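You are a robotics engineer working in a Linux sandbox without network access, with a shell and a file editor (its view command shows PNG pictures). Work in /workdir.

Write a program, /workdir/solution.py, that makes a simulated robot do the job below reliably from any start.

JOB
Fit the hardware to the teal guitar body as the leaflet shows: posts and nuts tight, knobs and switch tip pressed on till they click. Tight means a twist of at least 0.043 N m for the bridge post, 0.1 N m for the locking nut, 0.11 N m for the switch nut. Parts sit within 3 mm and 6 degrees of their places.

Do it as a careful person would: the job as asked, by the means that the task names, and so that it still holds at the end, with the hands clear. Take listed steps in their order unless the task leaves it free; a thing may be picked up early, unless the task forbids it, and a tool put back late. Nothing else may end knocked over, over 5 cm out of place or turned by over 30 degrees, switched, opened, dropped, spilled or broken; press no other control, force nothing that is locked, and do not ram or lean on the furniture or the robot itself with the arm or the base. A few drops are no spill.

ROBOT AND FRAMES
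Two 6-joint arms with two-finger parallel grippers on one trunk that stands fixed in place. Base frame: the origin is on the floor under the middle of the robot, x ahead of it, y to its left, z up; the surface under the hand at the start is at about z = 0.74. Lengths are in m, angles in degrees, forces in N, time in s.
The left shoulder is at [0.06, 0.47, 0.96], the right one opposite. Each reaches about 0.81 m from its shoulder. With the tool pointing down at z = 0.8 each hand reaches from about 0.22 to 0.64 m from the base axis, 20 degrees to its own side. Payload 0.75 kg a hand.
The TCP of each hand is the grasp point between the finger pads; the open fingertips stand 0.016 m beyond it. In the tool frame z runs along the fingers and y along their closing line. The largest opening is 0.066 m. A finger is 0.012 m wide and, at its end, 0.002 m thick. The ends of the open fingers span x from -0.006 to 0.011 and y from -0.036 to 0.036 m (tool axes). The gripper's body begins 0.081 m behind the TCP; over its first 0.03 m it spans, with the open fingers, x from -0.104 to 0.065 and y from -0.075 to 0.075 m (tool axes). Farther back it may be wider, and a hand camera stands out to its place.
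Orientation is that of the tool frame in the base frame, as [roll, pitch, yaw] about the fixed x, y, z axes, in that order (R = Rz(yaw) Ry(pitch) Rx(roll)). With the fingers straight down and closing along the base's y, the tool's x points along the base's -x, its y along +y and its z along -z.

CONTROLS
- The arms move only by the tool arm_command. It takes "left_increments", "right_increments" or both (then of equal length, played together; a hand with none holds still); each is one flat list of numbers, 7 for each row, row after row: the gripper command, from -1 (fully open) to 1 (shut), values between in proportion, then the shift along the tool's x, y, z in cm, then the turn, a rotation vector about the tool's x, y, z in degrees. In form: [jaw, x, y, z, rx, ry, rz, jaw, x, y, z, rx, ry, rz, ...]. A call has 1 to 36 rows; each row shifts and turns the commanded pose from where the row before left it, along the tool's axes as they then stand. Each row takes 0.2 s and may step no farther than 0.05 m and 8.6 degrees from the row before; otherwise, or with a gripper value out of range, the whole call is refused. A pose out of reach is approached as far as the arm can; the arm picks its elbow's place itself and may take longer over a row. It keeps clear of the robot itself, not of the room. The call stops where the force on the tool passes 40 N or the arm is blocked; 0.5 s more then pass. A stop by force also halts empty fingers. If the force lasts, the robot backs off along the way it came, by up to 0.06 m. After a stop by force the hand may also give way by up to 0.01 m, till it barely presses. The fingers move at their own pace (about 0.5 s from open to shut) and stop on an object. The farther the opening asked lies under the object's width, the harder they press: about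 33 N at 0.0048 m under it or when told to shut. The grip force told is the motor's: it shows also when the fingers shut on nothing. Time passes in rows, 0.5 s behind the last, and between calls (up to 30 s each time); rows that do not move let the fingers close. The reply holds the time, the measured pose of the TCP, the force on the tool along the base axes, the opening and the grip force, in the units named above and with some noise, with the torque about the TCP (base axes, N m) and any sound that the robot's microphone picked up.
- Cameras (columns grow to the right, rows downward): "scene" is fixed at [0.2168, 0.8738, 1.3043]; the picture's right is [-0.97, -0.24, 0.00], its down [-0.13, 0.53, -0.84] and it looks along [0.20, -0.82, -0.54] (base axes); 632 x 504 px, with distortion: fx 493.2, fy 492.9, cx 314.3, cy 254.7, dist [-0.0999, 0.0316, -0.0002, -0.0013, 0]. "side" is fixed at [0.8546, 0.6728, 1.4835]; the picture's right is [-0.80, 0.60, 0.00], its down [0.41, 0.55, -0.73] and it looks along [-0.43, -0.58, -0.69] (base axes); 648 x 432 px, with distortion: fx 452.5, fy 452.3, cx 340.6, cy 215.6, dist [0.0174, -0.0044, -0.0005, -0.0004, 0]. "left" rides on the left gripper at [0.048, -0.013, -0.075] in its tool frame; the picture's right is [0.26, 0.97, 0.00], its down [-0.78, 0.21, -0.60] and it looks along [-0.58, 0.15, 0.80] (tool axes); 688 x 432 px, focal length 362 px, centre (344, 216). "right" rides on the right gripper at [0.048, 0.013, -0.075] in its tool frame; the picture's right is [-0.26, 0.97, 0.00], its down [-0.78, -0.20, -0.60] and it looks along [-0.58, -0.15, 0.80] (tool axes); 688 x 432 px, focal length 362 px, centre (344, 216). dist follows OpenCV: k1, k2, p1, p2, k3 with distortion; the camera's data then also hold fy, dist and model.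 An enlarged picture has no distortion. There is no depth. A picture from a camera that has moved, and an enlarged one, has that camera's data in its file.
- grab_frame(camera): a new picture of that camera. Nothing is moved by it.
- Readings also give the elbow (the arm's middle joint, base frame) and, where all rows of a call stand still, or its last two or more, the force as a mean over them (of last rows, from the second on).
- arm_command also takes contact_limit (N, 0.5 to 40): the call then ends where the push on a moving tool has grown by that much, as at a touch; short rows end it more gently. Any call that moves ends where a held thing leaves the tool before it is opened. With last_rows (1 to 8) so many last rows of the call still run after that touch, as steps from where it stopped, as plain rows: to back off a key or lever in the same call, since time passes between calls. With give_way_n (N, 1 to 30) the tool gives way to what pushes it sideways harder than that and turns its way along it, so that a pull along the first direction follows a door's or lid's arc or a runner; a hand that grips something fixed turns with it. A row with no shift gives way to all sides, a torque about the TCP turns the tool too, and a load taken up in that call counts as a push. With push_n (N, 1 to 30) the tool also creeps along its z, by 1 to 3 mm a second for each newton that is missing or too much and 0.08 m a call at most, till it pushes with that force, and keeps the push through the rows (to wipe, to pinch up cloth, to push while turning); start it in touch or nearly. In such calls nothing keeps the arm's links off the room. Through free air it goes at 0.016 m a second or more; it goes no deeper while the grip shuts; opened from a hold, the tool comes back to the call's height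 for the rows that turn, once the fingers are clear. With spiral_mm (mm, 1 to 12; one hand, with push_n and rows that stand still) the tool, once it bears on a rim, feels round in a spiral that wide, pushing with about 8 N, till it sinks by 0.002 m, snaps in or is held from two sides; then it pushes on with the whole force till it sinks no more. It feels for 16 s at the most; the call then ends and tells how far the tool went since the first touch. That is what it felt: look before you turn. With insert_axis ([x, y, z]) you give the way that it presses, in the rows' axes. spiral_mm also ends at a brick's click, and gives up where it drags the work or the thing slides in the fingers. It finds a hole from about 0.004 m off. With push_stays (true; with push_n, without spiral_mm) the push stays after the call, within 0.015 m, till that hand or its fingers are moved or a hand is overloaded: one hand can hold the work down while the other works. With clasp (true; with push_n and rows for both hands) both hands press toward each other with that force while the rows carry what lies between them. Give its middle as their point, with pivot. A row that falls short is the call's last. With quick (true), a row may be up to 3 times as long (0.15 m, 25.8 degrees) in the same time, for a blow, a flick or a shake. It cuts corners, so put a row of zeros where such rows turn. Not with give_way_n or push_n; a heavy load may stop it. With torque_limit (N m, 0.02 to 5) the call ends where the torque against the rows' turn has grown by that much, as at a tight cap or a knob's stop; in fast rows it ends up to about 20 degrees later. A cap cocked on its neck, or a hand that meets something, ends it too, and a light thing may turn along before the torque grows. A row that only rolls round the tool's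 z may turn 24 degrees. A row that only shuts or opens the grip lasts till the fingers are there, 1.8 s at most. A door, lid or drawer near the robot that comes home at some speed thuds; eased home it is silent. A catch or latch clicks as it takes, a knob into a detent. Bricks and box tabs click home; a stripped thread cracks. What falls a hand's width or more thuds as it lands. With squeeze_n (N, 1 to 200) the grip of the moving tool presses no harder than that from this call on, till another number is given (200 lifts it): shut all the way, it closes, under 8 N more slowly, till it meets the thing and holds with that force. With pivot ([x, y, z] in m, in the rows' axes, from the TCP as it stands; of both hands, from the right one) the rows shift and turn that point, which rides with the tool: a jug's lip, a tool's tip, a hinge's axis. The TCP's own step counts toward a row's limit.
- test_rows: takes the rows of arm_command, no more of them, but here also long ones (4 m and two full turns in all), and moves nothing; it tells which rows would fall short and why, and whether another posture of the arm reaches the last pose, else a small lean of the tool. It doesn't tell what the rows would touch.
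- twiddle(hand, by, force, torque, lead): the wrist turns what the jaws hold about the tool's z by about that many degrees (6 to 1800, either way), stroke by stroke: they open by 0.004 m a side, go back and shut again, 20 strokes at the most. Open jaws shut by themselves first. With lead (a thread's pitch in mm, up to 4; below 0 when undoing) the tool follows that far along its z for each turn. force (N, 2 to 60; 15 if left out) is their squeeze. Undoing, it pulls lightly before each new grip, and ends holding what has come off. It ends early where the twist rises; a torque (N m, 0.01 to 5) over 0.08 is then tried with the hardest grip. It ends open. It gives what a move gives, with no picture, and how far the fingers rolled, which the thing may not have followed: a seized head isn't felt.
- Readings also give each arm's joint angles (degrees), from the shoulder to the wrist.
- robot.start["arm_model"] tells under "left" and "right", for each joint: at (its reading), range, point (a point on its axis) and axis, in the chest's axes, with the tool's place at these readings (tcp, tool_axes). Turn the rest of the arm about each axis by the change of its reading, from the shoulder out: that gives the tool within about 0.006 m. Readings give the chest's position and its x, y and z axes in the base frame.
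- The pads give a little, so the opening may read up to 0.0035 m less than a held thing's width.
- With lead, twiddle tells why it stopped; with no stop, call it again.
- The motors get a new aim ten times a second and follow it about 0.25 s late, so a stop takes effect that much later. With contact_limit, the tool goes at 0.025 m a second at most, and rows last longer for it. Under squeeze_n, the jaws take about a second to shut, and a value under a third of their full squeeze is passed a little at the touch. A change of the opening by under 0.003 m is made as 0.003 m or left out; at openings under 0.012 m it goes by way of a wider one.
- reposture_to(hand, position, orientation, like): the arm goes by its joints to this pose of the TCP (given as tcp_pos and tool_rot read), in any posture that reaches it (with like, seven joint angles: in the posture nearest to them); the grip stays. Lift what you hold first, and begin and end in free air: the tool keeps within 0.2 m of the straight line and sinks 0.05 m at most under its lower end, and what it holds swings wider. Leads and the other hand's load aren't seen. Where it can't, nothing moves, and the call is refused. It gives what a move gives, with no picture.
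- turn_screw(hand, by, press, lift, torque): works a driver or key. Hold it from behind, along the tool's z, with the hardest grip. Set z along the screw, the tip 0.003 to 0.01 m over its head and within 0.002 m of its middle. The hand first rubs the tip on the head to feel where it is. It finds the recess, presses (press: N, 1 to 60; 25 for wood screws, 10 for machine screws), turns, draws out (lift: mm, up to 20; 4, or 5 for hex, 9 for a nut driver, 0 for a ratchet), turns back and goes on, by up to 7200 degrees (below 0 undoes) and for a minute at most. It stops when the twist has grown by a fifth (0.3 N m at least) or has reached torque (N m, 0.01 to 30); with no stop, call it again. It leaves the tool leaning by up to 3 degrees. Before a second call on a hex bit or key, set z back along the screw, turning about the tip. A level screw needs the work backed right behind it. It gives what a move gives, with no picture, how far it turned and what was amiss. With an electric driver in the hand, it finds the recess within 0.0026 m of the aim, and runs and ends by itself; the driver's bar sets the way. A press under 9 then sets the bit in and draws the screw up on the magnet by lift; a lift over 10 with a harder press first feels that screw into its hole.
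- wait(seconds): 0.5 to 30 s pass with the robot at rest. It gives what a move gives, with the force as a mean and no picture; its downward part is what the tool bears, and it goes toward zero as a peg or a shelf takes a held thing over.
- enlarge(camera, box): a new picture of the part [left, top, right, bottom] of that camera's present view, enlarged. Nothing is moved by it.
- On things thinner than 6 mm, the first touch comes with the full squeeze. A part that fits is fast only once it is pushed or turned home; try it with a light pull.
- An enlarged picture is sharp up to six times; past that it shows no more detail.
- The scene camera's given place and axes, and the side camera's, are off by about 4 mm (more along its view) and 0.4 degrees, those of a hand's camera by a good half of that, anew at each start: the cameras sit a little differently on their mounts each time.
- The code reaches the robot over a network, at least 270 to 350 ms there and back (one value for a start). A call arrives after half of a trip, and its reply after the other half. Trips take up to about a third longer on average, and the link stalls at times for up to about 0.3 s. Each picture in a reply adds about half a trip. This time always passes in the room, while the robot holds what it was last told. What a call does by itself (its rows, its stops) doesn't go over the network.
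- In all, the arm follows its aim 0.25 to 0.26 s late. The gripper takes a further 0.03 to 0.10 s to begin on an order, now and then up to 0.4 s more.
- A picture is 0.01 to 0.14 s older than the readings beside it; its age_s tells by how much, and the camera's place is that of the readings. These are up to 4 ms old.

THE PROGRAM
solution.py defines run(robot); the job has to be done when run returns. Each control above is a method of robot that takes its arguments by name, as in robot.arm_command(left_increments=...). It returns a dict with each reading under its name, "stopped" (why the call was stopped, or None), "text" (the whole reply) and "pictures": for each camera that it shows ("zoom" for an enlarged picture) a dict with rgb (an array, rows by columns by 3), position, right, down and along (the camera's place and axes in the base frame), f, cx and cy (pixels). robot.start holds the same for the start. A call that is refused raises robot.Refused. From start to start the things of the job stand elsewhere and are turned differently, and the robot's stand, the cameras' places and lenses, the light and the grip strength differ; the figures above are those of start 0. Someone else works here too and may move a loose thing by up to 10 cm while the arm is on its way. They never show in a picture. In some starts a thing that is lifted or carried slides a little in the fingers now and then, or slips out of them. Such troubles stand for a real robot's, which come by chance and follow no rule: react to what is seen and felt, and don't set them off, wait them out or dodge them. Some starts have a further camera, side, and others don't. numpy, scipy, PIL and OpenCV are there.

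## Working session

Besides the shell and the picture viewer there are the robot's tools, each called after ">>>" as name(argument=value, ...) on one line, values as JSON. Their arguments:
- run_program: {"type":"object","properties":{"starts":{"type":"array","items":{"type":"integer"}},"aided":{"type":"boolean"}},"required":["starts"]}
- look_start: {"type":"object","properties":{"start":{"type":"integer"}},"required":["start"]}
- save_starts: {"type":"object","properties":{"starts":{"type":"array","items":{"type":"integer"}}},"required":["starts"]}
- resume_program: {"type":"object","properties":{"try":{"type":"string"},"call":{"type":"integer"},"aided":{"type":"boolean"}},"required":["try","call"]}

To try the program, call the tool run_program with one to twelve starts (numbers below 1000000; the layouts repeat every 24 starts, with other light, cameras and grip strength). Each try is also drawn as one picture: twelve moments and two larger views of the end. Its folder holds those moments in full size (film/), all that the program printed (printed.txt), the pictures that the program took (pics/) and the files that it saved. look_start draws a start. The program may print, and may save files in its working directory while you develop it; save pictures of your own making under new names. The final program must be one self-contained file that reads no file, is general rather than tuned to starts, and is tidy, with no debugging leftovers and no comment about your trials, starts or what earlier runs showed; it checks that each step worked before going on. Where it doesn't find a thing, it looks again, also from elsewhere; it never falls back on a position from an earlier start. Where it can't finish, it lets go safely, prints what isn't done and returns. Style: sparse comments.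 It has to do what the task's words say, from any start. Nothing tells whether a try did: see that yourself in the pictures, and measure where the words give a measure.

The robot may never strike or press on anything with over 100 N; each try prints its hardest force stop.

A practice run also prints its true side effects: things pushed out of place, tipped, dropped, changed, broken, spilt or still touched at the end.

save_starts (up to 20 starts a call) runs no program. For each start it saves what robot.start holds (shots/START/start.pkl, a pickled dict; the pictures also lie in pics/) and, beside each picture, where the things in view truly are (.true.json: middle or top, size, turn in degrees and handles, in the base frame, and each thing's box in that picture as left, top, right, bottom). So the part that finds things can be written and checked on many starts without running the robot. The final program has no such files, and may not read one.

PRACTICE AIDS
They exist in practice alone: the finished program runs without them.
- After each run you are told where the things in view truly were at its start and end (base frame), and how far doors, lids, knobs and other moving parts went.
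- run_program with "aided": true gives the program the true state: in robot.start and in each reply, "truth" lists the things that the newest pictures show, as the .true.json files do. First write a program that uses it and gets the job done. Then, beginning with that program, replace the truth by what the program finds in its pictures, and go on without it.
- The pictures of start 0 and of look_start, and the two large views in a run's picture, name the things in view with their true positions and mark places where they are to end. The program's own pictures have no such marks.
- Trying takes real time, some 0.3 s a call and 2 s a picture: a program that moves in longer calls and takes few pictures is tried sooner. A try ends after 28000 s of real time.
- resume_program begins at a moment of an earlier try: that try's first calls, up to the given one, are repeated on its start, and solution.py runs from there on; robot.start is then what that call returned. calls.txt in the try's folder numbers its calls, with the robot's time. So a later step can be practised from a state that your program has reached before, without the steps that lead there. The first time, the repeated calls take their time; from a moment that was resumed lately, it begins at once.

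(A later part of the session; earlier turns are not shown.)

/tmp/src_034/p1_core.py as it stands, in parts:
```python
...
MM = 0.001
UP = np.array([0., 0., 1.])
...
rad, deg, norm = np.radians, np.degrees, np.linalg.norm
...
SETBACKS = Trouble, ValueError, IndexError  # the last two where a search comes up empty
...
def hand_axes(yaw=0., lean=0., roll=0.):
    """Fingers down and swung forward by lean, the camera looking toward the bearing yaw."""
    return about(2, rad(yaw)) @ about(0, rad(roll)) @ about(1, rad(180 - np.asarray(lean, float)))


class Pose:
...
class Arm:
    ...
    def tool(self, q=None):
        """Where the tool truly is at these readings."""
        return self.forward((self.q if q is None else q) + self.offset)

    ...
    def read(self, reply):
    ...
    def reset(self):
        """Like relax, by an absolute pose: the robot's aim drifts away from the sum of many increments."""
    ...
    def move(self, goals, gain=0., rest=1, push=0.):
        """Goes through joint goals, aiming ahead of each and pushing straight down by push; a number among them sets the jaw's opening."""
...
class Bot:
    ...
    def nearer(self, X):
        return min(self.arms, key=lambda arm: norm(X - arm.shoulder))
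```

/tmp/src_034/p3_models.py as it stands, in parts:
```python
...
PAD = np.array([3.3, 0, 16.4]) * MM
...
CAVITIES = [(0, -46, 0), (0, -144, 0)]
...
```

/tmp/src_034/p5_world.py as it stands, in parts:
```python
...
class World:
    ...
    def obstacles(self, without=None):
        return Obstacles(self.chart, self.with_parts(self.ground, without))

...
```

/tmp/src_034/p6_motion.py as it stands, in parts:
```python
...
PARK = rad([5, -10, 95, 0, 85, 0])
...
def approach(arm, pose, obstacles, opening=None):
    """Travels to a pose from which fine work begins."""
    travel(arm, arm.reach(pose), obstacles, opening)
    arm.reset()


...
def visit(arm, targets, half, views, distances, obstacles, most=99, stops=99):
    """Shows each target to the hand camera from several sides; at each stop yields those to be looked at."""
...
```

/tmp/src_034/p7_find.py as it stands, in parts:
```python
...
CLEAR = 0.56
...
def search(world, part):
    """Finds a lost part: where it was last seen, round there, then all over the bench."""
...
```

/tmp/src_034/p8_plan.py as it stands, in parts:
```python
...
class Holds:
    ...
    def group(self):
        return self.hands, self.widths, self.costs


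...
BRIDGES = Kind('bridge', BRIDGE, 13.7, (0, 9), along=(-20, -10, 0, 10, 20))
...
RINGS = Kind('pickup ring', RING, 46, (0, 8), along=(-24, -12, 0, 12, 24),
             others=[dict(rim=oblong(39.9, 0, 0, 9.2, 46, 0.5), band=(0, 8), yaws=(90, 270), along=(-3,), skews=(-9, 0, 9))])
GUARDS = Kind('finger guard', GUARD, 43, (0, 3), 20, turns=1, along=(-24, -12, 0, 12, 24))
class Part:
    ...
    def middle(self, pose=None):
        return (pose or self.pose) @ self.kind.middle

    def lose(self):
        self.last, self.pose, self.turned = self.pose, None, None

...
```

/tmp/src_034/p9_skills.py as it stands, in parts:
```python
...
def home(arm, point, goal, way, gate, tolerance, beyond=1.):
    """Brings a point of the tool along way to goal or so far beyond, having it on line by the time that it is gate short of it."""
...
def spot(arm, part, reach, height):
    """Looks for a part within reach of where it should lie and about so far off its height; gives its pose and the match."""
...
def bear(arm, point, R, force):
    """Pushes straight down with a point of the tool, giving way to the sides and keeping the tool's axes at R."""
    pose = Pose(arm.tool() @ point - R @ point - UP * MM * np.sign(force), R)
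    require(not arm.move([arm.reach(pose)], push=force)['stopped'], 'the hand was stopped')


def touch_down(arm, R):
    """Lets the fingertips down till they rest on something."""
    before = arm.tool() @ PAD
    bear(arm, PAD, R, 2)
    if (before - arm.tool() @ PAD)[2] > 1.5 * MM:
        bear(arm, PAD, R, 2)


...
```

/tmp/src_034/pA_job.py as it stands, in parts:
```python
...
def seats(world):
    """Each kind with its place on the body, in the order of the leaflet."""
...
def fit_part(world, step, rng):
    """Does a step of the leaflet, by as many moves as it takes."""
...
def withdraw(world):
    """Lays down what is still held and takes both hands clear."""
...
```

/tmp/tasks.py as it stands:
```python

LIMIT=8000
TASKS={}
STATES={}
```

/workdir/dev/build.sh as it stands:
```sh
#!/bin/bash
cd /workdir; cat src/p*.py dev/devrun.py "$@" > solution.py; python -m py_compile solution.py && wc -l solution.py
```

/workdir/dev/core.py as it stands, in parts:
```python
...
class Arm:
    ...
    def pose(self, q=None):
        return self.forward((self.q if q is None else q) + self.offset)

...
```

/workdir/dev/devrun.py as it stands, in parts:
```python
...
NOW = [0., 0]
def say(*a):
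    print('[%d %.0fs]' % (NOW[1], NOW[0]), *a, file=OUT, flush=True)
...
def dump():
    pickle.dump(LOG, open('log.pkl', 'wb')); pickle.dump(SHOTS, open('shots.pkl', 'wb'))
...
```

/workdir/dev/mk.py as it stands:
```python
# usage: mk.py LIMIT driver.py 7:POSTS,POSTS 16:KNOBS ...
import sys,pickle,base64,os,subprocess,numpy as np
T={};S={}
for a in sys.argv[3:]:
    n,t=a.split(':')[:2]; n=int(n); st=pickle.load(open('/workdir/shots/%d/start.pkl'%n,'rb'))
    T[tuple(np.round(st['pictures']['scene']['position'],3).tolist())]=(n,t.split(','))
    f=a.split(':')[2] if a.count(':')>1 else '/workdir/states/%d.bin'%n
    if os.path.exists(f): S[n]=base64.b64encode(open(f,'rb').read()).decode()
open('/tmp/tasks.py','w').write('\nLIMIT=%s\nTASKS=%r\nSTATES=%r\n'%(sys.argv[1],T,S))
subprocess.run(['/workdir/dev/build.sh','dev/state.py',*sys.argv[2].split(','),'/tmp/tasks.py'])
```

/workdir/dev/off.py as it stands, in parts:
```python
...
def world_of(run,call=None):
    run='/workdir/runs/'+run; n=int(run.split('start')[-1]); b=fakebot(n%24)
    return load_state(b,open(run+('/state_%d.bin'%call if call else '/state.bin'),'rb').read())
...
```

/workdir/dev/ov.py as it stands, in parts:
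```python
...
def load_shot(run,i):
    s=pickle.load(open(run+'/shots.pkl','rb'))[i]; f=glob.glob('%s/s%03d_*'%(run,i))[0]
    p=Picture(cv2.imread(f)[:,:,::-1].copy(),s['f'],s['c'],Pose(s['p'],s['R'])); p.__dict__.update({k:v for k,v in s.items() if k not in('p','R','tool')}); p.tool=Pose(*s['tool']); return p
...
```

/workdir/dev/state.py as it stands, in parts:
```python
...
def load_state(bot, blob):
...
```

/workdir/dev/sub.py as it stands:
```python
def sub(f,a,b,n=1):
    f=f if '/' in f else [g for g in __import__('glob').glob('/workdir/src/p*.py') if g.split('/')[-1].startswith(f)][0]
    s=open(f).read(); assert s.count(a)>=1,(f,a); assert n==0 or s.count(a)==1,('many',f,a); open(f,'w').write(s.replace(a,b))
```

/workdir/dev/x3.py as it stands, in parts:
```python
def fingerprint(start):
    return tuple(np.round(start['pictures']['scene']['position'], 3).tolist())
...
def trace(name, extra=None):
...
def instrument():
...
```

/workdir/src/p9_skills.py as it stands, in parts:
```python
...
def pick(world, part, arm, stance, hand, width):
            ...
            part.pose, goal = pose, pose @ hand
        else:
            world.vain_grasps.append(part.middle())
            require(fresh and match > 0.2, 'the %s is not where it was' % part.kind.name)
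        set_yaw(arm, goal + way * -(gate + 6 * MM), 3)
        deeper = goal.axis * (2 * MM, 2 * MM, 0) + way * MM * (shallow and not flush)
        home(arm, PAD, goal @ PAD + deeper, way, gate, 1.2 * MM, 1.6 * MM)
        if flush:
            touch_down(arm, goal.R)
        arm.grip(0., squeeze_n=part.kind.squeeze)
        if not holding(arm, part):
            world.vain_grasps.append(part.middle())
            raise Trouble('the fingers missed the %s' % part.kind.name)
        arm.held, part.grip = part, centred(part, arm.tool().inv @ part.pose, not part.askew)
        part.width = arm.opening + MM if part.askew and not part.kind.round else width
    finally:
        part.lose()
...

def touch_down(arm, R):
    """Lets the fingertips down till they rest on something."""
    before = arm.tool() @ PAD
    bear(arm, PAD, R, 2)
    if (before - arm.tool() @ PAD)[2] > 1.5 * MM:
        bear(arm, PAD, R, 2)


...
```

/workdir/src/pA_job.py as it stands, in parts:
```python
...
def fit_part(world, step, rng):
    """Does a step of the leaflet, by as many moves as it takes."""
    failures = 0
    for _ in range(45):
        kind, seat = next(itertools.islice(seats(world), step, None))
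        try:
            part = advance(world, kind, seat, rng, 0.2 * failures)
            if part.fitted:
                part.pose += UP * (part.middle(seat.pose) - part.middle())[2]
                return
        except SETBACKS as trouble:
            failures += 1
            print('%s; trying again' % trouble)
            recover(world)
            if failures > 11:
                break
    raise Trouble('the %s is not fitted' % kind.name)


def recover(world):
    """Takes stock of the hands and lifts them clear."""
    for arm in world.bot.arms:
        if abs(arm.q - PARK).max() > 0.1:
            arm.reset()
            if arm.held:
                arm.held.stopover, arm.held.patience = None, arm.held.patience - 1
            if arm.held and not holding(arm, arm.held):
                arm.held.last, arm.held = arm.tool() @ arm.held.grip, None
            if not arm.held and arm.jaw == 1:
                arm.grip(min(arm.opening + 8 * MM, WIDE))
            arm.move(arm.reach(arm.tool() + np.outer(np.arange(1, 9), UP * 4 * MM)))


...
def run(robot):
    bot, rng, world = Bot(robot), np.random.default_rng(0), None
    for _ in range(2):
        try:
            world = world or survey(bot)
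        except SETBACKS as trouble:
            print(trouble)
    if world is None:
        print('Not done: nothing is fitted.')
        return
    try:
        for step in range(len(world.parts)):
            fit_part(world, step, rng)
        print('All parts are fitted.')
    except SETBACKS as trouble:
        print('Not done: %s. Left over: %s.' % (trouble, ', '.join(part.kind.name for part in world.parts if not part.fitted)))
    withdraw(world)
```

```bash
cd /workdir; f() { sed -n "$2,$3p" runs/034_start$1/out.txt | sed 's/  */ /g; s/tilt /t/g; s/yaw /y/g; s/lag \[[^]]*\] //' | cut -c1-170; echo; }; f 163 1335 1412 | grep -v "nudge\|travel"; f 148 722 748
```

```text
[1468 2865s] home 5s miss [-0.57 -0.2 -0.47]
[1470 2868s] revolve 7..20 tq 0.060 [11. 5.9 -4.3] open 17.2 sq 33 at [1.55 2.71 3.45]
[1471 2870s] revolve 27..40 tq 0.070 [10.8 6.6 -4.1] open 17.2 sq 34 at [2.62 1.94 3.56]
[1472 2871s] revolve 47..60 tq 0.030 [10.5 7.1 -3.6] open 17.2 sq 33 at [3.63 0.85 3.58]
[1473 2873s] revolve 67..80 tq 0.050 [-5. -5. -0.2] open 17.2 sq 33 at [ 2.95 -1.73 3.41]
[1474 2874s] revolve 87..100 tq 0.060 [-8.2 -6.3 0. ] open 17.2 sq 33 at [ 2.93 -3.24 3.34]
[1475 2876s] revolve 107..120 tq 0.130 [-7.8 -7.8 -0.1] open 17.2 sq 33 at [ 2.51 -4.68 3.34]
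[1486 2895s] home 13s miss [ 0.22 0.2 -0.1 ]
[1488 2898s] revolve 7..20 tq 0.070 [10.5 4.8 -4. ] open 17.2 sq 33 at [0.97 3.33 2.95]
[1489 2900s] revolve 27..40 tq 0.130 [ 9.8 5.6 -4.6] open 17.2 sq 33 at [2.99 3.02 2.98]
[1490 2901s] revolve 47..60 tq 0.120 [ 8.9 4.1 -6.8] open 14.9 sq 33 at [5.54 1.71 3.99]
[1495 2910s] home 4s miss [ 0.8 -0.33 -0.52]
[1497 2913s] >> arm_command stopped in row 4 (right hand): the held thing left the tool; the commanded pose is now the measured one
[1498 2914s] screw TROUBLE the hand was stopped
[1501 2920s] recover 5s 
[1510 2941s] follow_body 21s P[488.8 74.2 788. ] t0.0 y-1.1
[1510 2941s] best_stroke 0s (right, P[ 0.5 1.7 19.6] t165.0 y-105.0, 120) 
[1513 2948s] spot 0s (P[ 562.1 -136.3 789.3] t0.0 y0.1, 0.6446) s220 was P[ 560.2 -135.5 789.8] t0.0 y0.0
[1518 2955s] home 8s miss [-0.28 0.46 0.37]
[1520 2958s] revolve 7..20 tq 0.230 [ 7.6 4.8 -1.9] open 17.2 sq 34 at [2.72 3.21 2.57]
[1521 2960s] revolve 25..30 tq 0.290 [ 4.5 3.7 -4.1] open 17.2 sq 33 at [3.47 3.04 2.59]
[1522 2961s] revolve 35..40 tq 0.210 [ 9. 4.8 -4.3] open 17.5 sq 33 at [4.75 2.86 2.57]
[1525 2965s] spot 0s (P[ 561.9 -136.4 789.3] t0.0 y0.0, 0.6151) s221 was P[ 562.1 -136.3 789.8] t0.0 y0.0
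[1525 2965s] screw 46s 
[1525 2965s] fit_part 481s 
[1525 2965s] RESULT SWITCH_NUTS ok 481
[1525 2965s] ===== KNOBS
[1525 2965s] plan_take 0s (left, P[304.2 214.7 739.1] t0.4 y-43.3, P[ 3.3 0. 18.4] t180.0 y180.0, 0.0248) knob
[1529 2975s] spot 0s (P[304.7 214.4 739.7] t0.4 y-43.0, 0.7213) s222 was P[304.2 214.7 739.1] t0.4 y-43.3
[1530 2977s] set_y2s miss [-1.18 1.41 -0.27] turn [ 0.2 0.37 -0.08]
[1534 2983s] home 6s miss [-1.95 1.69 0.54]
[1537 2987s] check_load 0s 0.7658 s223 grip [ 3.01 -0.05 1.61] axis [ 0.01 0. -1. ] q[ 47. 22. 117. -2. 41. 0.] open 23.4 sq 33
[1537 2987s] pick 21s 
[1537 2987s] plan_place 0s Place(P[417.2 201.5 791. ] t0.0 y-1.1) 
[1540 2992s] aim_by 5s [1.45 0.85 0.41] s224
[1541 2992s] check_load 0s 0.7618 s225 grip [ 3.13 -0.03 1.53] axis [ 0.01 0. -1. ] q[39. 32. 89. -2. 60. 5.] open 23.4 sq 33
[1542 2995s] set_y3s miss [-2.13 1.47 -2.69] turn [0.19 0.25 0.3 ]
[1544 2998s] home 3s miss [ 0.27 -0.19 -0.47]
[1547 3002s] sink 4s 
[1547 3002s] settle 0s -7.477e-05 
[1547 3002s] put 16s [1.45 0.85 0.41] 
[1548 3004s] bear 6.0 got [ 0.16 0.13 -0.44] z 792.4 turn [ 0.03 -0.06 0.33] F [ 0. -2.3 12.1] lead [-0.24 0.34 0.54 -0.06 -0.4 -0.13]
[1549 3005s] >> arm_command heard: snap

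[900 1815s] nudge [ 0.13 0.59 -1.05] got [-0. 0.11 -0.03] strain [ 1.89 2.06 -0.52] F [ 2.9 -5.8 5.4]
[901 1817s] nudge [ 0.13 0.48 -1.01] got [ 0.18 -0.08 -0.08] strain [ 1.64 2.84 -1.3 ] F [ 2.4 -5.6 4.8]
[901 1817s] home 9s miss [-0.05 0.56 -0.93]
[903 1822s] revolve 8..100 tq 0.070 [-6.2 7.7 5. ] open 14.7 sq 33 at [-0.71 1.12 3.1 ]
[904 1825s] revolve 108..200 tq 0.090 [ 3.1 -4. 5.7] open 14.7 sq 33 at [0.41 2.16 2.38]
[905 1829s] revolve 208..300 tq 0.100 [ 0.8 -1.3 1.4] open 14.7 sq 33 at [1.14 0.79 1.98]
[909 1842s] nudge [5.78 2.3 2.35] got [ 0.31 -0.51 -0.04] strain [5.09 3.54 0.63] F [ 0.4 -3.9 4. ]
[911 1845s] nudge [5.71 3.67 2.49] got [ 0.01 -1. 0.14] strain [4.8 4.25 0.01] F [-6.1 5.1 1.8]
[913 1848s] nudge [5.79 5.16 2.36] got [1.56 0.64 2.33] strain [ 2.81 2.5 -0.02] F [-6.7 3.3 0.8]
[915 1850s] nudge [4.57 4.08 0.03] got [0.42 0.75 0.03] strain [2.31 1.49 0.01] F [-5. 1.3 2.2]
[916 1852s] nudge [ 4.15 3.34 -0. ] got [0.23 0.29 0.06] strain [ 4. 2.52 -0. ] F [-5.4 1.4 2.4]
[918 1854s] nudge [ 3.82 2.88 -0.15] got [-0.08 -0.03 -0.28] strain [ 3.19 2.77 -0.01] F [-1.7 -3.4 4.5]
[920 1857s] nudge [4. 2.84 0.14] got [-0.05 0.24 0.06] strain [ 3.6 2.42 -0.04] F [-4.6 -0.4 1.7]
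[922 1860s] nudge [ 4.29 2.38 -0.06] got [0.41 0.04 0.08] strain [ 4.31 2. -0.06] F [-3.7 -0.3 3.8]
[924 1862s] nudge [ 4.04 2.16 -0.15] got [ 0.11 -0.04 0.1 ] strain [ 3.87 1.84 -0.06] F [-4.9 -0.4 3.4]
[926 1868s] nudge [ 3.96 1.9 -0.18] got [0.08 0.37 0.08] strain [ 3.62 1.24 -0.07] F [-3.5 -0.5 2.3]
[928 1870s] nudge [ 4.01 1.29 -0.25] got [0.16 0.08 0.02] strain [ 3.49 0.86 -0.09] F [-4.7 -0.1 3.3]
[930 1873s] nudge [ 4.12 0.91 -0.26] got [ 0.38 -0.21 0.12] strain [ 3.11 1.52 -0.05] F [-4.9 0. 3.8]
[931 1874s] nudge [ 3.74 1.12 -0.38] got [ 0.38 -0.8 -0.14] strain [ 5.45 3.95 -0.57] F [-4.1 -0.5 6.8]
[933 1877s] nudge [ 3.72 3.61 -0.2 ] got [0.23 0.18 0.22] strain [3.35 3.06 0.01] F [-6.1 0.7 3.4]
[935 1879s] nudge [ 3.54 3.13 -0.53] got [-0.14 0.1 -0.01] strain [ 3.24 3.33 -0.59] F [-3.2 -2.8 3.2]
[937 1882s] nudge [ 3.52 4.64 -0.82] got [-1.29 1.19 -1.3 ] strain [3.93 4.08 0.03] F [ 0.5 -6. 3.4]
[938 1883s] home TROUBLE the hand did not get there
[938 1883s] screw TROUBLE the hand did not get there
[940 1886s] recover 4s 
[942 1891s] travel 2s left q[ 56. 43. 40. 9. 86. 109.] open 65.8 sq 0
[944 1895s] travel 4s left q[60. 34. 63. 15. 78. 18.] open 65.8 sq 0
```

```bash
cd /workdir; cat src/p6_motion.py; sed -n 1,135p src/p8_plan.py
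```

```text
# ---------------------------------------------------------------- getting about

PARK = rad([5, -10, 95, 0, 85, 0])


def lifted(arm, q, height):
    return q - np.eye(6)[1] * height / norm((arm.tool(q).p - arm.shoulder)[:2])


def drawn_in(q):
    return np.r_[q[0], PARK[1:5], q[5]]


def travel(arm, goal, obstacles, opening=None):
    """Goes to joint angles by the lowest way that keeps a wide berth, setting the jaws meanwhile."""
    for other in arm.bot.arms:
        if other is not arm and abs(other.q - PARK).max() > 0.1 and goal is not PARK:
            travel(other, PARK, obstacles)
    tips = np.vstack([*both_fingers(FINGER[:8], max(arm.opening, opening or 0)), *arm.load()])
    points = np.vstack([HAND, *both_fingers(FINGER, max(arm.opening, opening or 0)), *arm.load()])
    ends = list(zip((arm.q, goal), obstacles.gap(obstacles.far, arm.tool(np.array([arm.q, goal])), tips)))
    ways = [[lifted(arm, q, np.clip(h - gap, 0, 0.25)) for q, gap in ends] for h in (0.03, 0.045, 0.06, 0.08, 0.11, 0.15, 0.2)]
    ways += [[a, drawn_in(a), drawn_in(b), b] for a, b in ([arm.q, goal], ways[2], ways[4], ways[6])]
    best, best_gap = ways[-1], -1
    for way in [[]] + ways:
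        stops = np.array([arm.q, *way, goal])
        qs = np.vstack([np.linspace(a, b, 2 + int(deg(abs(b - a).max()) / 1.3)) for a, b in zip(stops, stops[1:])])
        gap = obstacles.berth(arm.tool(qs), points) - (arm.room(stops[1:]).min() < -8)
        if gap > best_gap:
            best, best_gap = way, gap
        if gap > 0:
            break
    arm.bias = 0 * arm.bias
    stops = [q for q, before in zip([*best, goal], [arm.q, *best]) if q is goal or abs(q - before).max() > 0.01 for _ in range(2)]
    if opening:
        stops.insert(2 * (len(stops) > 2), opening)
    require(not arm.move(stops)['stopped'] and abs(arm.q - goal).max() < rad(5), 'the arm was stopped on its way')


def approach(arm, pose, obstacles, opening=None):
    """Travels to a pose from which fine work begins."""
    travel(arm, arm.reach(pose), obstacles, opening)
    arm.reset()


def clear_view(arm):
    if not arm.held and arm.opening < WIDE - 3 * MM:
        above = lifted(arm, arm.q, 0.05)
        arm.move([above, WIDE, above], rest=3)


def line(arm, pose, gain=0.6, step=8 * MM):
    here = arm.tool()
    swing = rotvec(pose.R @ here.R.T)
    t = np.linspace(0, 1, 3 + int(max(norm(pose.p - here.p) / step, deg(norm(swing)) / 6)))[1:, None]
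    qs = arm.reach(Pose(here.p + (pose.p - here.p) * t, turn(swing * t) @ here.R))
    require(not arm.move(qs, gain)['stopped'], 'the arm was stopped')


def in_view(arm, tools, X, margin):
    """Whether the hand camera shows the points X with a margin of so many pixels, from each of the tool's poses."""
    frame = Picture(np.zeros((432, 688, 3), np.uint8), 362, (344, 216), Pose())
    frame.fingers = arm.masks()
    cameras = (tools @ arm.eye()).inv
    room = cv2.distanceTransform(frame.free(), cv2.DIST_L2, 3)
    local = X @ flip(cameras.R) + cameras.p[:, None]
    u, v = np.moveaxis(np.clip(frame.project(local), 0, (687, 431)).astype(int), 2, 0)
    return room[v, u] * local[..., 2] / 362 > margin


def viewpoints(arm, targets, distances, obstacles, rng):
    """Joint angles from which the hand camera looks at one of the targets, drawn at random."""
    n = 2500
    R = hand_axes(rng.uniform(-180, 180, n), rng.uniform(-35, 45, n), rng.uniform(-25, 25, n))
    spot = arm.eye() @ (unit(rng.uniform((-0.2, -0.4, 1), (0.2, 0, 1), (n, 3))) * rng.uniform(*distances, (n, 1)))
    poses = Pose(targets[rng.integers(len(targets), size=n)] - apply(R, spot), R)
    qs = arm.solve(poses)
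    qs = qs[(arm.room(qs) > 8) & (abs(qs[:, 3]) < rad(75)) & (qs[:, 4] > rad(25))][:500]
    return qs[obstacles.hand_gap(arm.tool(qs), arm.opening) > 0.02]


def visit(arm, targets, half, views, distances, obstacles, most=99, stops=99):
    """Shows each target to the hand camera from several sides; at each stop yields those to be looked at."""
    clear_view(arm)
    targets = np.array(targets)
    qs = viewpoints(arm, targets, distances, obstacles, np.random.default_rng(arm.bot.calls))
    eye = (arm.tool(qs) @ arm.eye()).p[:, None]
    rays, far = unit(eye - targets), norm(eye - targets, axis=2)
    worth = in_view(arm, arm.tool(qs), targets, 0.7 * np.array(half)) & ~obstacles.hides(targets, eye)
    worth = worth * np.clip(5 * (rays[..., 2] - 0.6), 0, 1) * np.clip(8 - 5 * far / distances[1], 0, 1)
    count, plan = np.zeros(len(targets)), []
    while len(qs) and len(plan) < stops:
        gain = worth * (count < views) * (worth > 0.4)
        variety = np.min([np.minimum(deg(abs(qs - qs[i])[:, 3:].max(1)) / 90, 1) for i, _ in plan] + [np.ones(len(qs))], 0)
        i = (np.sort(gain)[:, -most:].sum(1) * (0.3 + variety)).argmax()
        chosen = [k for k in np.argsort(count - gain[i]) if gain[i, k]][:most]
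        if not chosen:
            break
        plan.append((i, chosen))
        count[chosen] += 1
        worth[:, chosen] *= np.minimum(angle_between(rays[:, chosen], rays[i, chosen]) / 40, 1)
    while plan:
        i, chosen = plan.pop(np.argmin([abs(qs[i] - arm.q).max() for i, _ in plan]))
        travel(arm, qs[i], obstacles)
        yield chosen


def close_ups(world, targets, half):
    """Enlarged pictures of each target from three sides, taken by the nearer arm."""
    pictures = [[] for _ in targets]
    for arm in world.bot.arms:
        own = [k for k, X in enumerate(targets) if world.bot.nearer(X) is arm]
        for chosen in visit(arm, [targets[k] for k in own], half, 3, (0.16, 0.24), world.obstacles()) if own else ():
            for k in chosen:
                pictures[own[k]].append(arm.look(targets[own[k]], half))
    return pictures


def sweep(arm):
    """Wide pictures of the bench on the arm's side, with the wrist turned many ways."""
    clear_view(arm)
    pictures = []
    for i, y in enumerate(np.arange(0.02, 0.7 if arm.side == 'right' else 0.6, 0.16)):
        for x in (0.29, 0.41, 0.53, 0.67)[::(-1) ** i]:
            target, n = np.array([x, -arm.sign * y, 0.75]), len(pictures)
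            twist, roll = ((-45, 12), (0, -15), (45, 0), (20, 18), (-20, -10))[n % 5]
            R = hand_axes(bearing(target - arm.shoulder), np.arange(-20, 50, 5), roll) @ about(2, rad(twist))
            poses = Pose(target - R @ (arm.eye() @ (unit([0, -0.3, 1]) * (0.26 + 0.04 * ((n + 1) % 3)))), R)
            qs = arm.solve(poses)
            for q in qs[(arm.room(qs) > 11) & (poses.p[:, 2] > 0.88)][:1]:
                arm.move([q], rest=2)
                pictures.append(arm.look())
    arm.move([PARK])
    return pictures


# ---------------------------------------------------------------- parts and holds

SPIN = 15
PITCH = MM
LEANS = np.arange(-180, 180, 7.5)


def pad_margin(X):
    """How far points in the tool's frame lie inside the outline of the finger pads."""
    depth = PAD[2] - X[..., 2]
    return np.minimum(depth, np.minimum(X[..., 0] + 1.8 * MM + 0.355 * depth, 8.3 * MM + 0.19 * depth - X[..., 0]))


class Holds:
    """Poses of the hand on a part, each with the width between the fingers and a cost; slack eases the limits on their use."""

    def __init__(self, *groups, slack=3):
        hands, widths, costs = zip(*groups)
        self.hands = Pose(np.vstack([h.p for h in hands]), np.vstack([h.R for h in hands]))
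        self.widths, self.costs = np.hstack(widths), np.hstack(costs)
        self.slack = np.broadcast_to(slack, self.costs.shape)

    def group(self):
        return self.hands, self.widths, self.costs


def holds_on(rim, band, yaws=(0,), along=(0,), skews=(0,), rolls=(0,), depths=(-2, -0.5, 0.8, 2, 3.2, 4.6, 6.5), floor=-99, extra=0.):
    """Groups of holds on a wall, given by its rim and a band of heights in mm; a number for the rim is a round part's diameter."""
    low, high = np.array(band) * MM
    if np.ndim(rim):
        (rim, tangents), leans, acrosses, breadth = resample(rim * MM, 2 * MM), LEANS[abs(LEANS) < 50], (3.3,), 9
        normals = np.cross(tangents, UP)
    else:
        normals, leans, acrosses, breadth = np.array([(0, 1., 0), (0, -1, 0)]), LEANS, (0.5, 3.3, 6), 1
        rim = normals * rim / 2 * MM
    wall, normals = np.vstack([level(rim, z) for z in np.linspace(low, high, 7)]), np.tile(normals, (7, 1))
    lean, roll, across, depth = np.array(list(itertools.product(leans, rolls, acrosses, depths)), float).T
    for yaw, skew, x in itertools.product(yaws, skews, along):
        R = hand_axes(yaw + skew, lean, roll)
        hands = Pose(heading(yaw) * x * MM + UP * (low + high) / 2 - apply(R, np.c_[across * MM, 0 * lean, PAD[2] - depth * MM]), R)
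        X, facing = (wall - hands.p[:, None]) @ R, R[:, :, 1] @ normals.T
        inside = [np.where(side * facing > 0.5, pad_margin(X), -1) for side in (1, -1)]
        right, left = (np.where(i > 0, side * X[..., 1], -1).max(1) for i, side in zip(inside, (1, -1)))
        hands, width = hands + R[:, :, 1] * (right - left)[:, None] / 2, right + left
        margin = np.minimum(inside[0].max(1), inside[1].max(1))
        cover = np.clip(np.array(inside) / MM, 0, 1).sum((0, 2)) / (14 * breadth) * min((high - low) / (6 * MM), 1.5)
        cost = np.clip(1 - margin / (4 * MM), 0, 1) + 0.4 * np.clip(1 - cover, 0, 1) + abs(across - 3.3) / 25 + depth / 100
        cost += abs(x) / 60 + abs(skew) / 25 + abs(roll) / 12 + extra
        tips = (hands @ PAD)[:, 2] - abs(R[:, 2, 0]) * 5 * MM - abs(R[:, 2, 1]) * (width / 2 + 3 * MM)
        good = (margin > 1.4 * MM) & (width < WIDE - 5.5 * MM) & (tips > floor * MM)
        yield hands[good], width[good], cost[good]


class Kind:
    """A kind of part, held across its width by a band of its height, both in mm."""

    def __init__(self, name, shape, width, band, squeeze=30, rests=(0,), turns=2, reversible=False, along=(0,), others=(), waist=None,
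                 chrome=False):
        self.name, self.shape, self.width, self.squeeze, self.rests, self.turns = name, shape, width * MM, squeeze, rests, turns
        self.round = isinstance(shape, Turned)
        self.spins = Pose(R=about(2, -rad(np.arange(0, 360, SPIN if self.round else 360 / turns))))
        self.middle, self.over = UP * shape.height / 2, Pose(UP * (2 * waist * MM if waist else shape.height), about(int(self.round), np.pi))
        self.sides = [Pose()] + [self.over] * reversible
        self.wall, self.others = (width if self.round else shape.curves[0], band, (0, 180) if turns == 1 else (0,), along), others
        self.holds = Holds(*holds_on(*self.wall))
        self.chance = (0.41 if chrome else 0.48) if self.round else 0.34
        self.sure = 0.14 * len(shape.edges(np.array([0.04, 0.1, 0.16]), MM)[0])

    def awkward_holds(self):
        """Holds for a part that lies in a tight spot, crosswise at the edge of reach, on its side or on its back."""
        depths, length = np.arange(-4, 9, 1.), self.shape.height / MM
        if self.round:
            hands, widths, costs = next(holds_on(oblong(0, -length / 2, 0, 6, length, 0.5), (-2, 2), depths=(3.2, 4.6, 6.5)))
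            return Holds(self.holds.group(), (Pose(R=about(0, -np.pi / 2)) @ hands, widths, costs), slack=6)
        groups = list(holds_on(*self.wall, np.arange(-48, 49, 8), (-18, -12, -6, 0, 6, 12, 18), depths, -13))
        groups += [group for other in self.others for group in holds_on(depths=depths, **other)]
        for R in about(0, rad([90, 180, 270])):
            low, high = (bound(self.shape.corners @ R.T, 0) / MM for bound in (np.min, np.max))
            rim = oblong(*(low + high) / 2, *(high - low)[:2], 0.5)
            for hands, widths, costs in holds_on(rim, (max(high[2] - 9, low[2]), high[2]), along=(-12, 0, 12), depths=(1.8, 3.2, 4.6)):
                groups.append((Pose(R=R.T) @ hands, widths, costs))
        return Holds(*groups)


POSTS = Kind('bridge post', POST, 15.8, (8, 12), rests=(56, 90, 125), waist=10, chrome=True)
SPACERS = Kind('spacer', SPACER, 14, (0, 8), 25, (0, 90), reversible=True)
NUTS = Kind('locking nut', NUT, 15.8, (0, 8.8), 40, (0, 90, 180), chrome=True)
KNOBS = Kind('knob', KNOB, 24.8, (0, 10.4), rests=(0, 90, 180))
TIPS = Kind('switch tip', TIP, 9.4, (0, 13), rests=(0, 90, 180))
WASHERS = Kind('switch washer', WASHER, 34, (0, 1.8), 12, reversible=True)
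SWITCH_NUTS = Kind('switch nut', SWITCH_NUT, 19, (0, 6), 40, (0, 90), reversible=True, chrome=True)
TAILPIECES = Kind('tailpiece', TAILPIECE, 18, (0, 11), along=(-24, -12, 0, 12, 24),
                  others=[dict(rim=oblong(0, 0, 0, 58, 15, 2), band=(11, 15), yaws=(90,), skews=(-8, 0, 8), floor=11.2, extra=4)])
BRIDGES = Kind('bridge', BRIDGE, 13.7, (0, 9), along=(-20, -10, 0, 10, 20))
PICKUPS = Kind('pickup', PICKUP, 38, (14, 25), along=(-12, 0, 12))
RINGS = Kind('pickup ring', RING, 46, (0, 8), along=(-24, -12, 0, 12, 24),
             others=[dict(rim=oblong(39.9, 0, 0, 9.2, 46, 0.5), band=(0, 8), yaws=(90, 270), along=(-3,), skews=(-9, 0, 9))])
GUARDS = Kind('finger guard', GUARD, 43, (0, 3), 20, turns=1, along=(-24, -12, 0, 12, 24))


class Part:
    """pose is where it lies, if known; grip is its pose in the tool's frame, and pinch its point between the pads."""

    def __init__(self, kind, pose=None):
        self.kind, self.pose, self.last, self.stopover = kind, pose, None, None
        self.grip, self.pinch, self.width, self.askew, self.across = None, None, kind.width, False, True
        self.fitted, self.just_seen, self.moved, self.patience = False, False, 0, 0
        self.turned, self.twists, self.worked = None, 0, False

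    def middle(self, pose=None):
        return (pose or self.pose) @ self.kind.middle

    def lose(self):
        self.last, self.pose, self.turned = self.pose, None, None

    def hold(self):
        return Holds((self.grip.inv[None], self.width, 9), slack=6)


class Place:
    """Where a part goes, with marks of (shape, pose) to aim by.

    Above that, in mm, it meets its guide at entry, is free of it at clear, and has to be pressed or screwed from start."""

    def __init__(self, pose, entry=0., marks=(), finish=None, start=0., twist=0., clear=0., cost=0.):
        self.pose, self.marks, self.finish, self.twist, self.cost = pose, marks, finish, twist, cost
        self.entry, self.start, self.clear = entry * MM, start * MM, max(entry, clear) * MM


def squared(kind, pose):
    """The same pose of a round part, spun so that its y axis is level."""
    if not kind.round:
        return pose
```

```bash
cd /workdir; cat > /tmp/sp.py <<'E'
import glob,re,collections
M=collections.defaultdict(list)
for d in sorted(glob.glob('/workdir/runs/03[34]_start*')):
    try: L=open(d+'/out.txt').read().split('\n')
    except: continue
    for i,l in enumerate(L):
        if 'RESULT' in l and ' ok ' in l:
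            k=l.split()[3]
            for x in L[i-1:i-6:-1]:
                m=re.search(r'spot .*, ([\d.]+)\) s',x)
                if m: M[k].append(float(m.group(1))); break
for k,v in M.items(): print(k,len(v),' '.join('%.2f'%x for x in sorted(v)[:8]),'med %.2f'%sorted(v)[len(v)//2])
E
python /tmp/sp.py; sed -n 80,140p dev/off.py | cut -c1-220; cat dev/state.py | cut -c1-200; ls states | tr '\n' ' '
```

```text
POSTS 48 0.73 0.76 0.76 0.77 0.77 0.77 0.77 0.78 med 0.82
SPACERS 48 0.52 0.52 0.54 0.54 0.54 0.55 0.55 0.55 med 0.59
TAILPIECES 24 0.55 0.56 0.56 0.56 0.59 0.60 0.60 0.61 med 0.64
NUTS 48 0.68 0.69 0.70 0.71 0.71 0.72 0.72 0.72 med 0.77
BRIDGES 24 0.68 0.68 0.73 0.73 0.74 0.74 0.75 0.75 med 0.75
PICKUPS 46 0.65 0.67 0.67 0.68 0.68 0.68 0.69 0.69 med 0.72
RINGS 44 0.61 0.63 0.64 0.64 0.65 0.66 0.66 0.66 med 0.78
GUARDS 22 0.80 0.85 0.87 0.87 0.88 0.88 0.88 0.88 med 0.89
WASHERS 22 0.66 0.67 0.68 0.68 0.69 0.69 0.69 0.70 med 0.71
SWITCH_NUTS 21 0.53 0.57 0.58 0.59 0.59 0.60 0.60 0.61 med 0.64
KNOBS 84 0.75 0.75 0.77 0.78 0.79 0.79 0.80 0.80 med 0.85
TIPS 21 0.55 0.63 0.65 0.66 0.68 0.69 0.72 0.73 med 0.75
def surveyed(run,only=None):
    n=int(run.split('start')[-1]); b=fakebot(n%24); c=pickle.load(open(run+'/cal.pkl','rb'))
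    for a,v in zip(b.arms,c[0]): a.offset,a.mount=v[:6],v[6:]
    P=shots(run,only)
    for p in P: p.arm=b.left if p.side=='left' else b.right; p.arm.place_picture(p)
    return b,P,Pose(*c[1]),Pose(*c[2]),c
def finely(run,use=None):
    b,P,G,M,c=surveyed(run); S=[];Q=[]
    for p in P:
        if p.name.startswith('mark') and int(p.name[4:])<17:
            k=int(p.name[4:]); t=int(k>=13); s=sighting(p,*(FIXTURES+MAT_MARKS)[k],(G,M)[t])
            if s: S.append((t,*s)); Q.append(p)
    (G,M),miss=calibrate_finely(b.arms,Q,S,(G,M),c[3]); print('miss',miss/MM,len(S))
    for p in P: p.arm.place_picture(p)
    return b,P,G,M,c,S,Q
def plan_view(P,pose,z,x=(-200,200),y=(-280,200),k=2,n=5):
    xs=np.arange(*x,1/k); ys=np.arange(y[1],y[0],-1/k); X=pose@(np.dstack([*np.meshgrid(xs,ys),np.full((len(ys),len(xs)),z)])*MM)
    A=[];W=[]
    for p in P:
        uv=p.project(X).astype(np.float32); ok=cv2.remap(p.free(),uv,None,cv2.INTER_NEAREST)>0
        if ok.any(): A.append(cv2.remap(p.rgb[:,:,::-1],uv,None,cv2.INTER_LINEAR)); W.append((ok*unit(p.pose.p-X)[...,2]).astype(np.float32))
    A=np.array(A); o=np.argsort(-np.array(W),0)[:n]
    im=np.median(np.take_along_axis(A,o[...,None],0),0); im=np.uint8(np.clip(255*(im/255)**.6,0,255)).copy()
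    for v in range(x[0],x[1],20): u=int((v-x[0])*k); cv2.line(im,(u,0),(u,8),(0,255,0)); cv2.putText(im,str(v),(u-12,20),0,.33,(0,255,0))
    for v in range(y[0],y[1],20): u=int((y[1]-v)*k); cv2.line(im,(0,u),(8,u),(0,255,0)); cv2.putText(im,str(v),(10,u+4),0,.33,(0,255,0))
    return im
KINDS={k.name:k for k in (POSTS,SPACERS,NUTS,KNOBS,TIPS,WASHERS,SWITCH_NUTS,TAILPIECES,BRIDGES,PICKUPS,RINGS,GUARDS)}
exec(open('/workdir/dev/state.py').read())
def world_of(run,call=None):
    run='/workdir/runs/'+run; n=int(run.split('start')[-1]); b=fakebot(n%24)
    return load_state(b,open(run+('/state_%d.bin'%call if call else '/state.bin'),'rb').read())
def log_of(run): return pickle.load(open('/workdir/runs/'+run+'/log.pkl','rb'))
def truth_at(L,call,name=''):
    return [(t['name'],t['centre'],t['size'],t['yaw'],t['tilt']) for t in L[call-1]['r'].get('truth',[]) if name in t['name']]
import base64, zlib
def save_state(w):
    P = lambda p: None if p is None else (p.p, p.R)
    arms = w.bot.arms
    return zlib.compress(pickle.dumps(dict(cal=[np.r_[a.offset, a.mount] for a in arms], body=P(w.body), mat=P(w.mat), hull=w.hull, front=w.front, stand=P(w.stand),
        parts=[(p.kind.name, P(p.pose), P(p.grip), P(p.last), p.fitted, p.moved) for p in w.parts], more=[(p.pinch, p.width, p.askew, p.turned) for p in w.parts], held=[w.parts.index(a.held) if a.held
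def load_state(bot, blob):
    d = pickle.loads(zlib.decompress(blob)); P = lambda p: Pose(*p) if isinstance(p, tuple) else None
    kinds = {k.name: k for k in globals().values() if isinstance(k, Kind)}
    w = World.__new__(World); w.body_checked = False; w.vain_grasps = []; w.examined = []; w.bot, w.chart, w.hull, w.front, w.parts = bot, Chart(0, MM), d['hull'], d['front'], []
    for name, pose, grip, last, fitted, moved in d['parts']:
        p = Part(kinds[name], P(pose)); p.grip, p.last, p.fitted, p.moved = P(grip), P(last), fitted, moved; w.parts.append(p)
    for p, m in zip(w.parts, d.get('more', ())): p.pinch, p.width, p.askew, p.turned = m
    w.stand = P(d['stand']) if 'stand' in d else [p.pose for p in w.parts if p.kind is GUARDS][0]
    for a, c, h in zip(bot.arms, d['cal'], d['held']): a.offset, a.mount, a.held = c[:6], c[6:], None if h is None else w.parts[h]
    w.build(P(d['body']), P(d['mat'])); w.saved = d
    return w
16.bin 18.bin 4.bin 7.bin 9.bin 
```

```bash
cd /workdir; cat > /tmp/e1.py <<'E'
exec(open('/workdir/dev/sub.py').read())
sub('p9','''def touch_down(arm, R):
    """Lets the fingertips down till they rest on something."""
    before = arm.tool() @ PAD
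    bear(arm, PAD, R, 2)
    if (before - arm.tool() @ PAD)[2] > 1.5 * MM:
        bear(arm, PAD, R, 2)
''','''def touch_down(arm, goal):
    """Lets the fingertips down till they rest on something; if nothing bears them near goal, takes them back up to it."""
    def sunk_below(pose):
        return (pose @ PAD - arm.tool() @ PAD)[2]

    before = arm.tool()
    bear(arm, PAD, goal.R, 2)
    if sunk_below(before) > 1.5 * MM and sunk_below(goal) < 2.5 * MM:
        bear(arm, PAD, goal.R, 2)
    if sunk_below(goal) > 2.5 * MM:
        home(arm, PAD, goal @ PAD - UP * 0.5 * MM, UP, 0, 1.5 * MM, 0.7 * MM)
''')
sub('p9','touch_down(arm, goal.R)','touch_down(arm, goal)')
sub('p8','self.kind, self.pose, self.last, self.stopover = kind, pose, None, None','self.kind, self.pose, self.last, self.stopover, self.step = kind, pose, None, None, None')
sub('pA','''    """Does a step of the leaflet, by as many moves as it takes."""''','''    """Does a step of the leaflet, by as many moves as it takes; returns how many of them failed."""''')
sub('pA','''                part.pose += UP * (part.middle(seat.pose) - part.middle())[2]
                return
''','''                part.pose, part.step = part.pose + UP * (part.middle(seat.pose) - part.middle())[2], step
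                return failures
''')
sub('pA','''def recover(world):''','''def displaced(world):
    """The parts that were laid loose on their places and do not show there any more."""
    parts, matches = [part for part in world.parts if part.fitted and part.kind in (BRIDGES, RINGS, GUARDS)], {}
    arm = world.bot.nearer(world.body @ (np.array(CAVITIES[0]) * MM))
    try:
        for chosen in visit(arm, [part.middle() for part in parts], 0.05, 3, (0.16, 0.24), world.obstacles()) if parts else ():
            for part in [parts[k] for k in chosen if matches.get(parts[k], 0) < CLEAR]:
                matches[part] = max(matches.get(part, 0), spot(arm, part, 0.006, 0.5 * MM)[1])
            if all(matches.get(part, 0) >= CLEAR for part in parts):
                break
    except SETBACKS:
        recover(world)
        return []
    return [part for part in matches if matches[part] < 0.5]


def fit_all(world, rng):
    """Goes through the leaflet; after a setback and at the end, puts back what has been knocked off meanwhile."""
    for step in range(len(world.parts)):
        if fit_part(world, step, rng) or step == len(world.parts) - 1:
            again = displaced(world)
            for part in again:
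                print('the %s has left its place' % part.kind.name)
                part.fitted, part.moved = False, 0
                part.lose()
            for earlier in sorted(part.step for part in again):
                fit_part(world, earlier, rng)


def recover(world):''')
sub('pA','''        for step in range(len(world.parts)):
            fit_part(world, step, rng)
        print('All''','''        fit_all(world, rng)
        print('All''')
E
python /tmp/e1.py; grep -n "CAVITIES\|SWITCHES =\|BUSHINGS =" src/p3_models.py | head -4; grep -n "def nearer" -A4 src/p1_core.py
cat > /tmp/fp.py <<'E'
exec(open('/workdir/dev/ov.py').read().split("if __name__")[0])
import re
class A:
    def look(s,*a,**k): return s.p
res={}
for run in ['034_start148','034_start153','034_start160','034_start163','034_start165']:
    L=open('/workdir/runs/'+run+'/out.txt').read().split('\n'); kind=None; aim=None
    for i,l in enumerate(L):
        if '=====' in l: kind=l.split()[-1]
        m=re.search(r'aim_by .* s(\d+)',l)
        if m: aim=int(m.group(1))
        if 'RESULT' in l and kind in('RINGS','GUARDS','BRIDGES'):
            call=int(l.split()[0][1:]); w=world_of(run,call)
            x=[y for y in L[i-5:i] if ' spot ' in y][-1]; P=np.array(re.search(r'P\[(.*?)\]',x).group(1).split(),float)*MM
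            part=min([p for p in w.parts if p.kind is globals()[kind] and p.pose is not None],key=lambda p:norm(p.pose.p-P))
            a=A(); a.p=load_shot('/workdir/runs/'+run,aim); e=spot(a,part,0.006,0.5*MM)[1]
            a.p=load_shot('/workdir/runs/'+run,int(re.search(r' s(\d+) was',x).group(1))); f=spot(a,part,0.006,0.5*MM)[1]
            print(run,kind,'empty %.2f full %.2f'%(e,f))
E
OMP_NUM_THREADS=1 python /tmp/fp.py
```

```text
77:BUSHINGS = [(37, 0, 0), (-37, 0, 0)]
81:CAVITIES = [(0, -46, 0), (0, -144, 0)]
82:SWITCHES = [(76, -209, 0)]
83:HOLLOWS = [*[oblong(x, y, -11, 71, 39, 3) for x, y, z in CAVITIES], oblong(0, -211, -16, 58, 72, 3)]
420:    def nearer(self, X):
421-        return min(self.arms, key=lambda arm: norm(X - arm.shoulder))
034_start148 BRIDGES empty 0.32 full 0.79
034_start148 RINGS empty 0.34 full 0.76
034_start148 RINGS empty 0.38 full 0.79
034_start148 GUARDS empty 0.16 full 0.89
034_start153 BRIDGES empty 0.21 full 0.80
034_start153 RINGS empty 0.44 full 0.65
034_start153 RINGS empty 0.70 full 0.65
034_start153 GUARDS empty 0.65 full 0.88
034_start160 BRIDGES empty 0.07 full 0.76
034_start160 RINGS empty 0.43 full 0.77
034_start160 RINGS empty 0.43 full 0.80
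034_start160 GUARDS empty 0.09 full 0.90
034_start163 BRIDGES empty 0.31 full 0.78
034_start163 RINGS empty 0.63 full 0.73
034_start163 RINGS empty 0.33 full 0.71
034_start163 GUARDS empty 0.47 full 0.91
034_start165 BRIDGES empty 0.38 full 0.78
034_start165 RINGS empty 0.62 full 0.80
034_start165 RINGS empty 0.38 full 0.80
034_start165 GUARDS empty 0.13 full 0.89
```

```bash
cd /workdir; cat > dev/x4.py <<'E'
def main(robot):
    bot = Bot(robot); key = fingerprint(robot.start); n, tasks = TASKS[key]
    instrument(); trace('displaced'); rng = np.random.default_rng(0)
    world = load_state(bot, base64.b64decode(STATES[n]))
    for arm in bot.arms: arm.reset(); arm.move([PARK])
    kinds = [k for k, _ in [next(itertools.islice(seats(world), s, None)) for s in range(10)]]
    for step in (8, 9, 10) + ((12,) if 'G' in tasks else ()): fit_part(world, step, rng)
    fake = [11] + ([] if 'G' in tasks else [12]); keepers = []
    for step in fake + [7]:
        kind, seat = next(itertools.islice(seats(world), step, None))
        part = [p for p in world.parts if p.kind is kind and not p.fitted][0]
        keepers.append((part, part.pose)); part.pose, part.fitted, part.step = seat.pose, True, step
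    for _ in range(3):
        again = displaced(world); say('RESULT displaced', [(p.kind.name, p.step) for p in again], 'expected', fake + [7])
    for part, pose in keepers: part.pose, part.fitted = pose, False
    arm = bot.right; goal = Pose(R=hand_axes(30, 0, 0)); goal = goal + (world.body @ np.array([-0.06, 0.14, 0.04]) - goal @ PAD)
    approach(arm, goal + UP * 0.02, world.obstacles()); home(arm, PAD, goal @ PAD, -UP, 0, 1.2 * MM); touch_down(arm, goal)
    say('RESULT touch', (arm.tool() @ PAD - goal @ PAD) / MM)
    for part, pose in keepers[:-1][-1:]:
        kind, seat = next(itertools.islice(seats(world), part.step, None)); part.pose = seat.pose; part.lose(); t = NOW[0]
        try: fit_part(world, part.step, rng); say('RESULT refit ok', round(NOW[0] - t))
        except Trouble as e: say('RESULT refit FAILED', e)
    say('RESULT displaced', [(p.kind.name, p.step) for p in displaced(world)], 'expected none')
    dump(); withdraw(world)
E
python dev/mk.py 3000 dev/x3.py,dev/x4.py 4:G 7:X 16:G 18:X
```

```text
2805 solution.py
```

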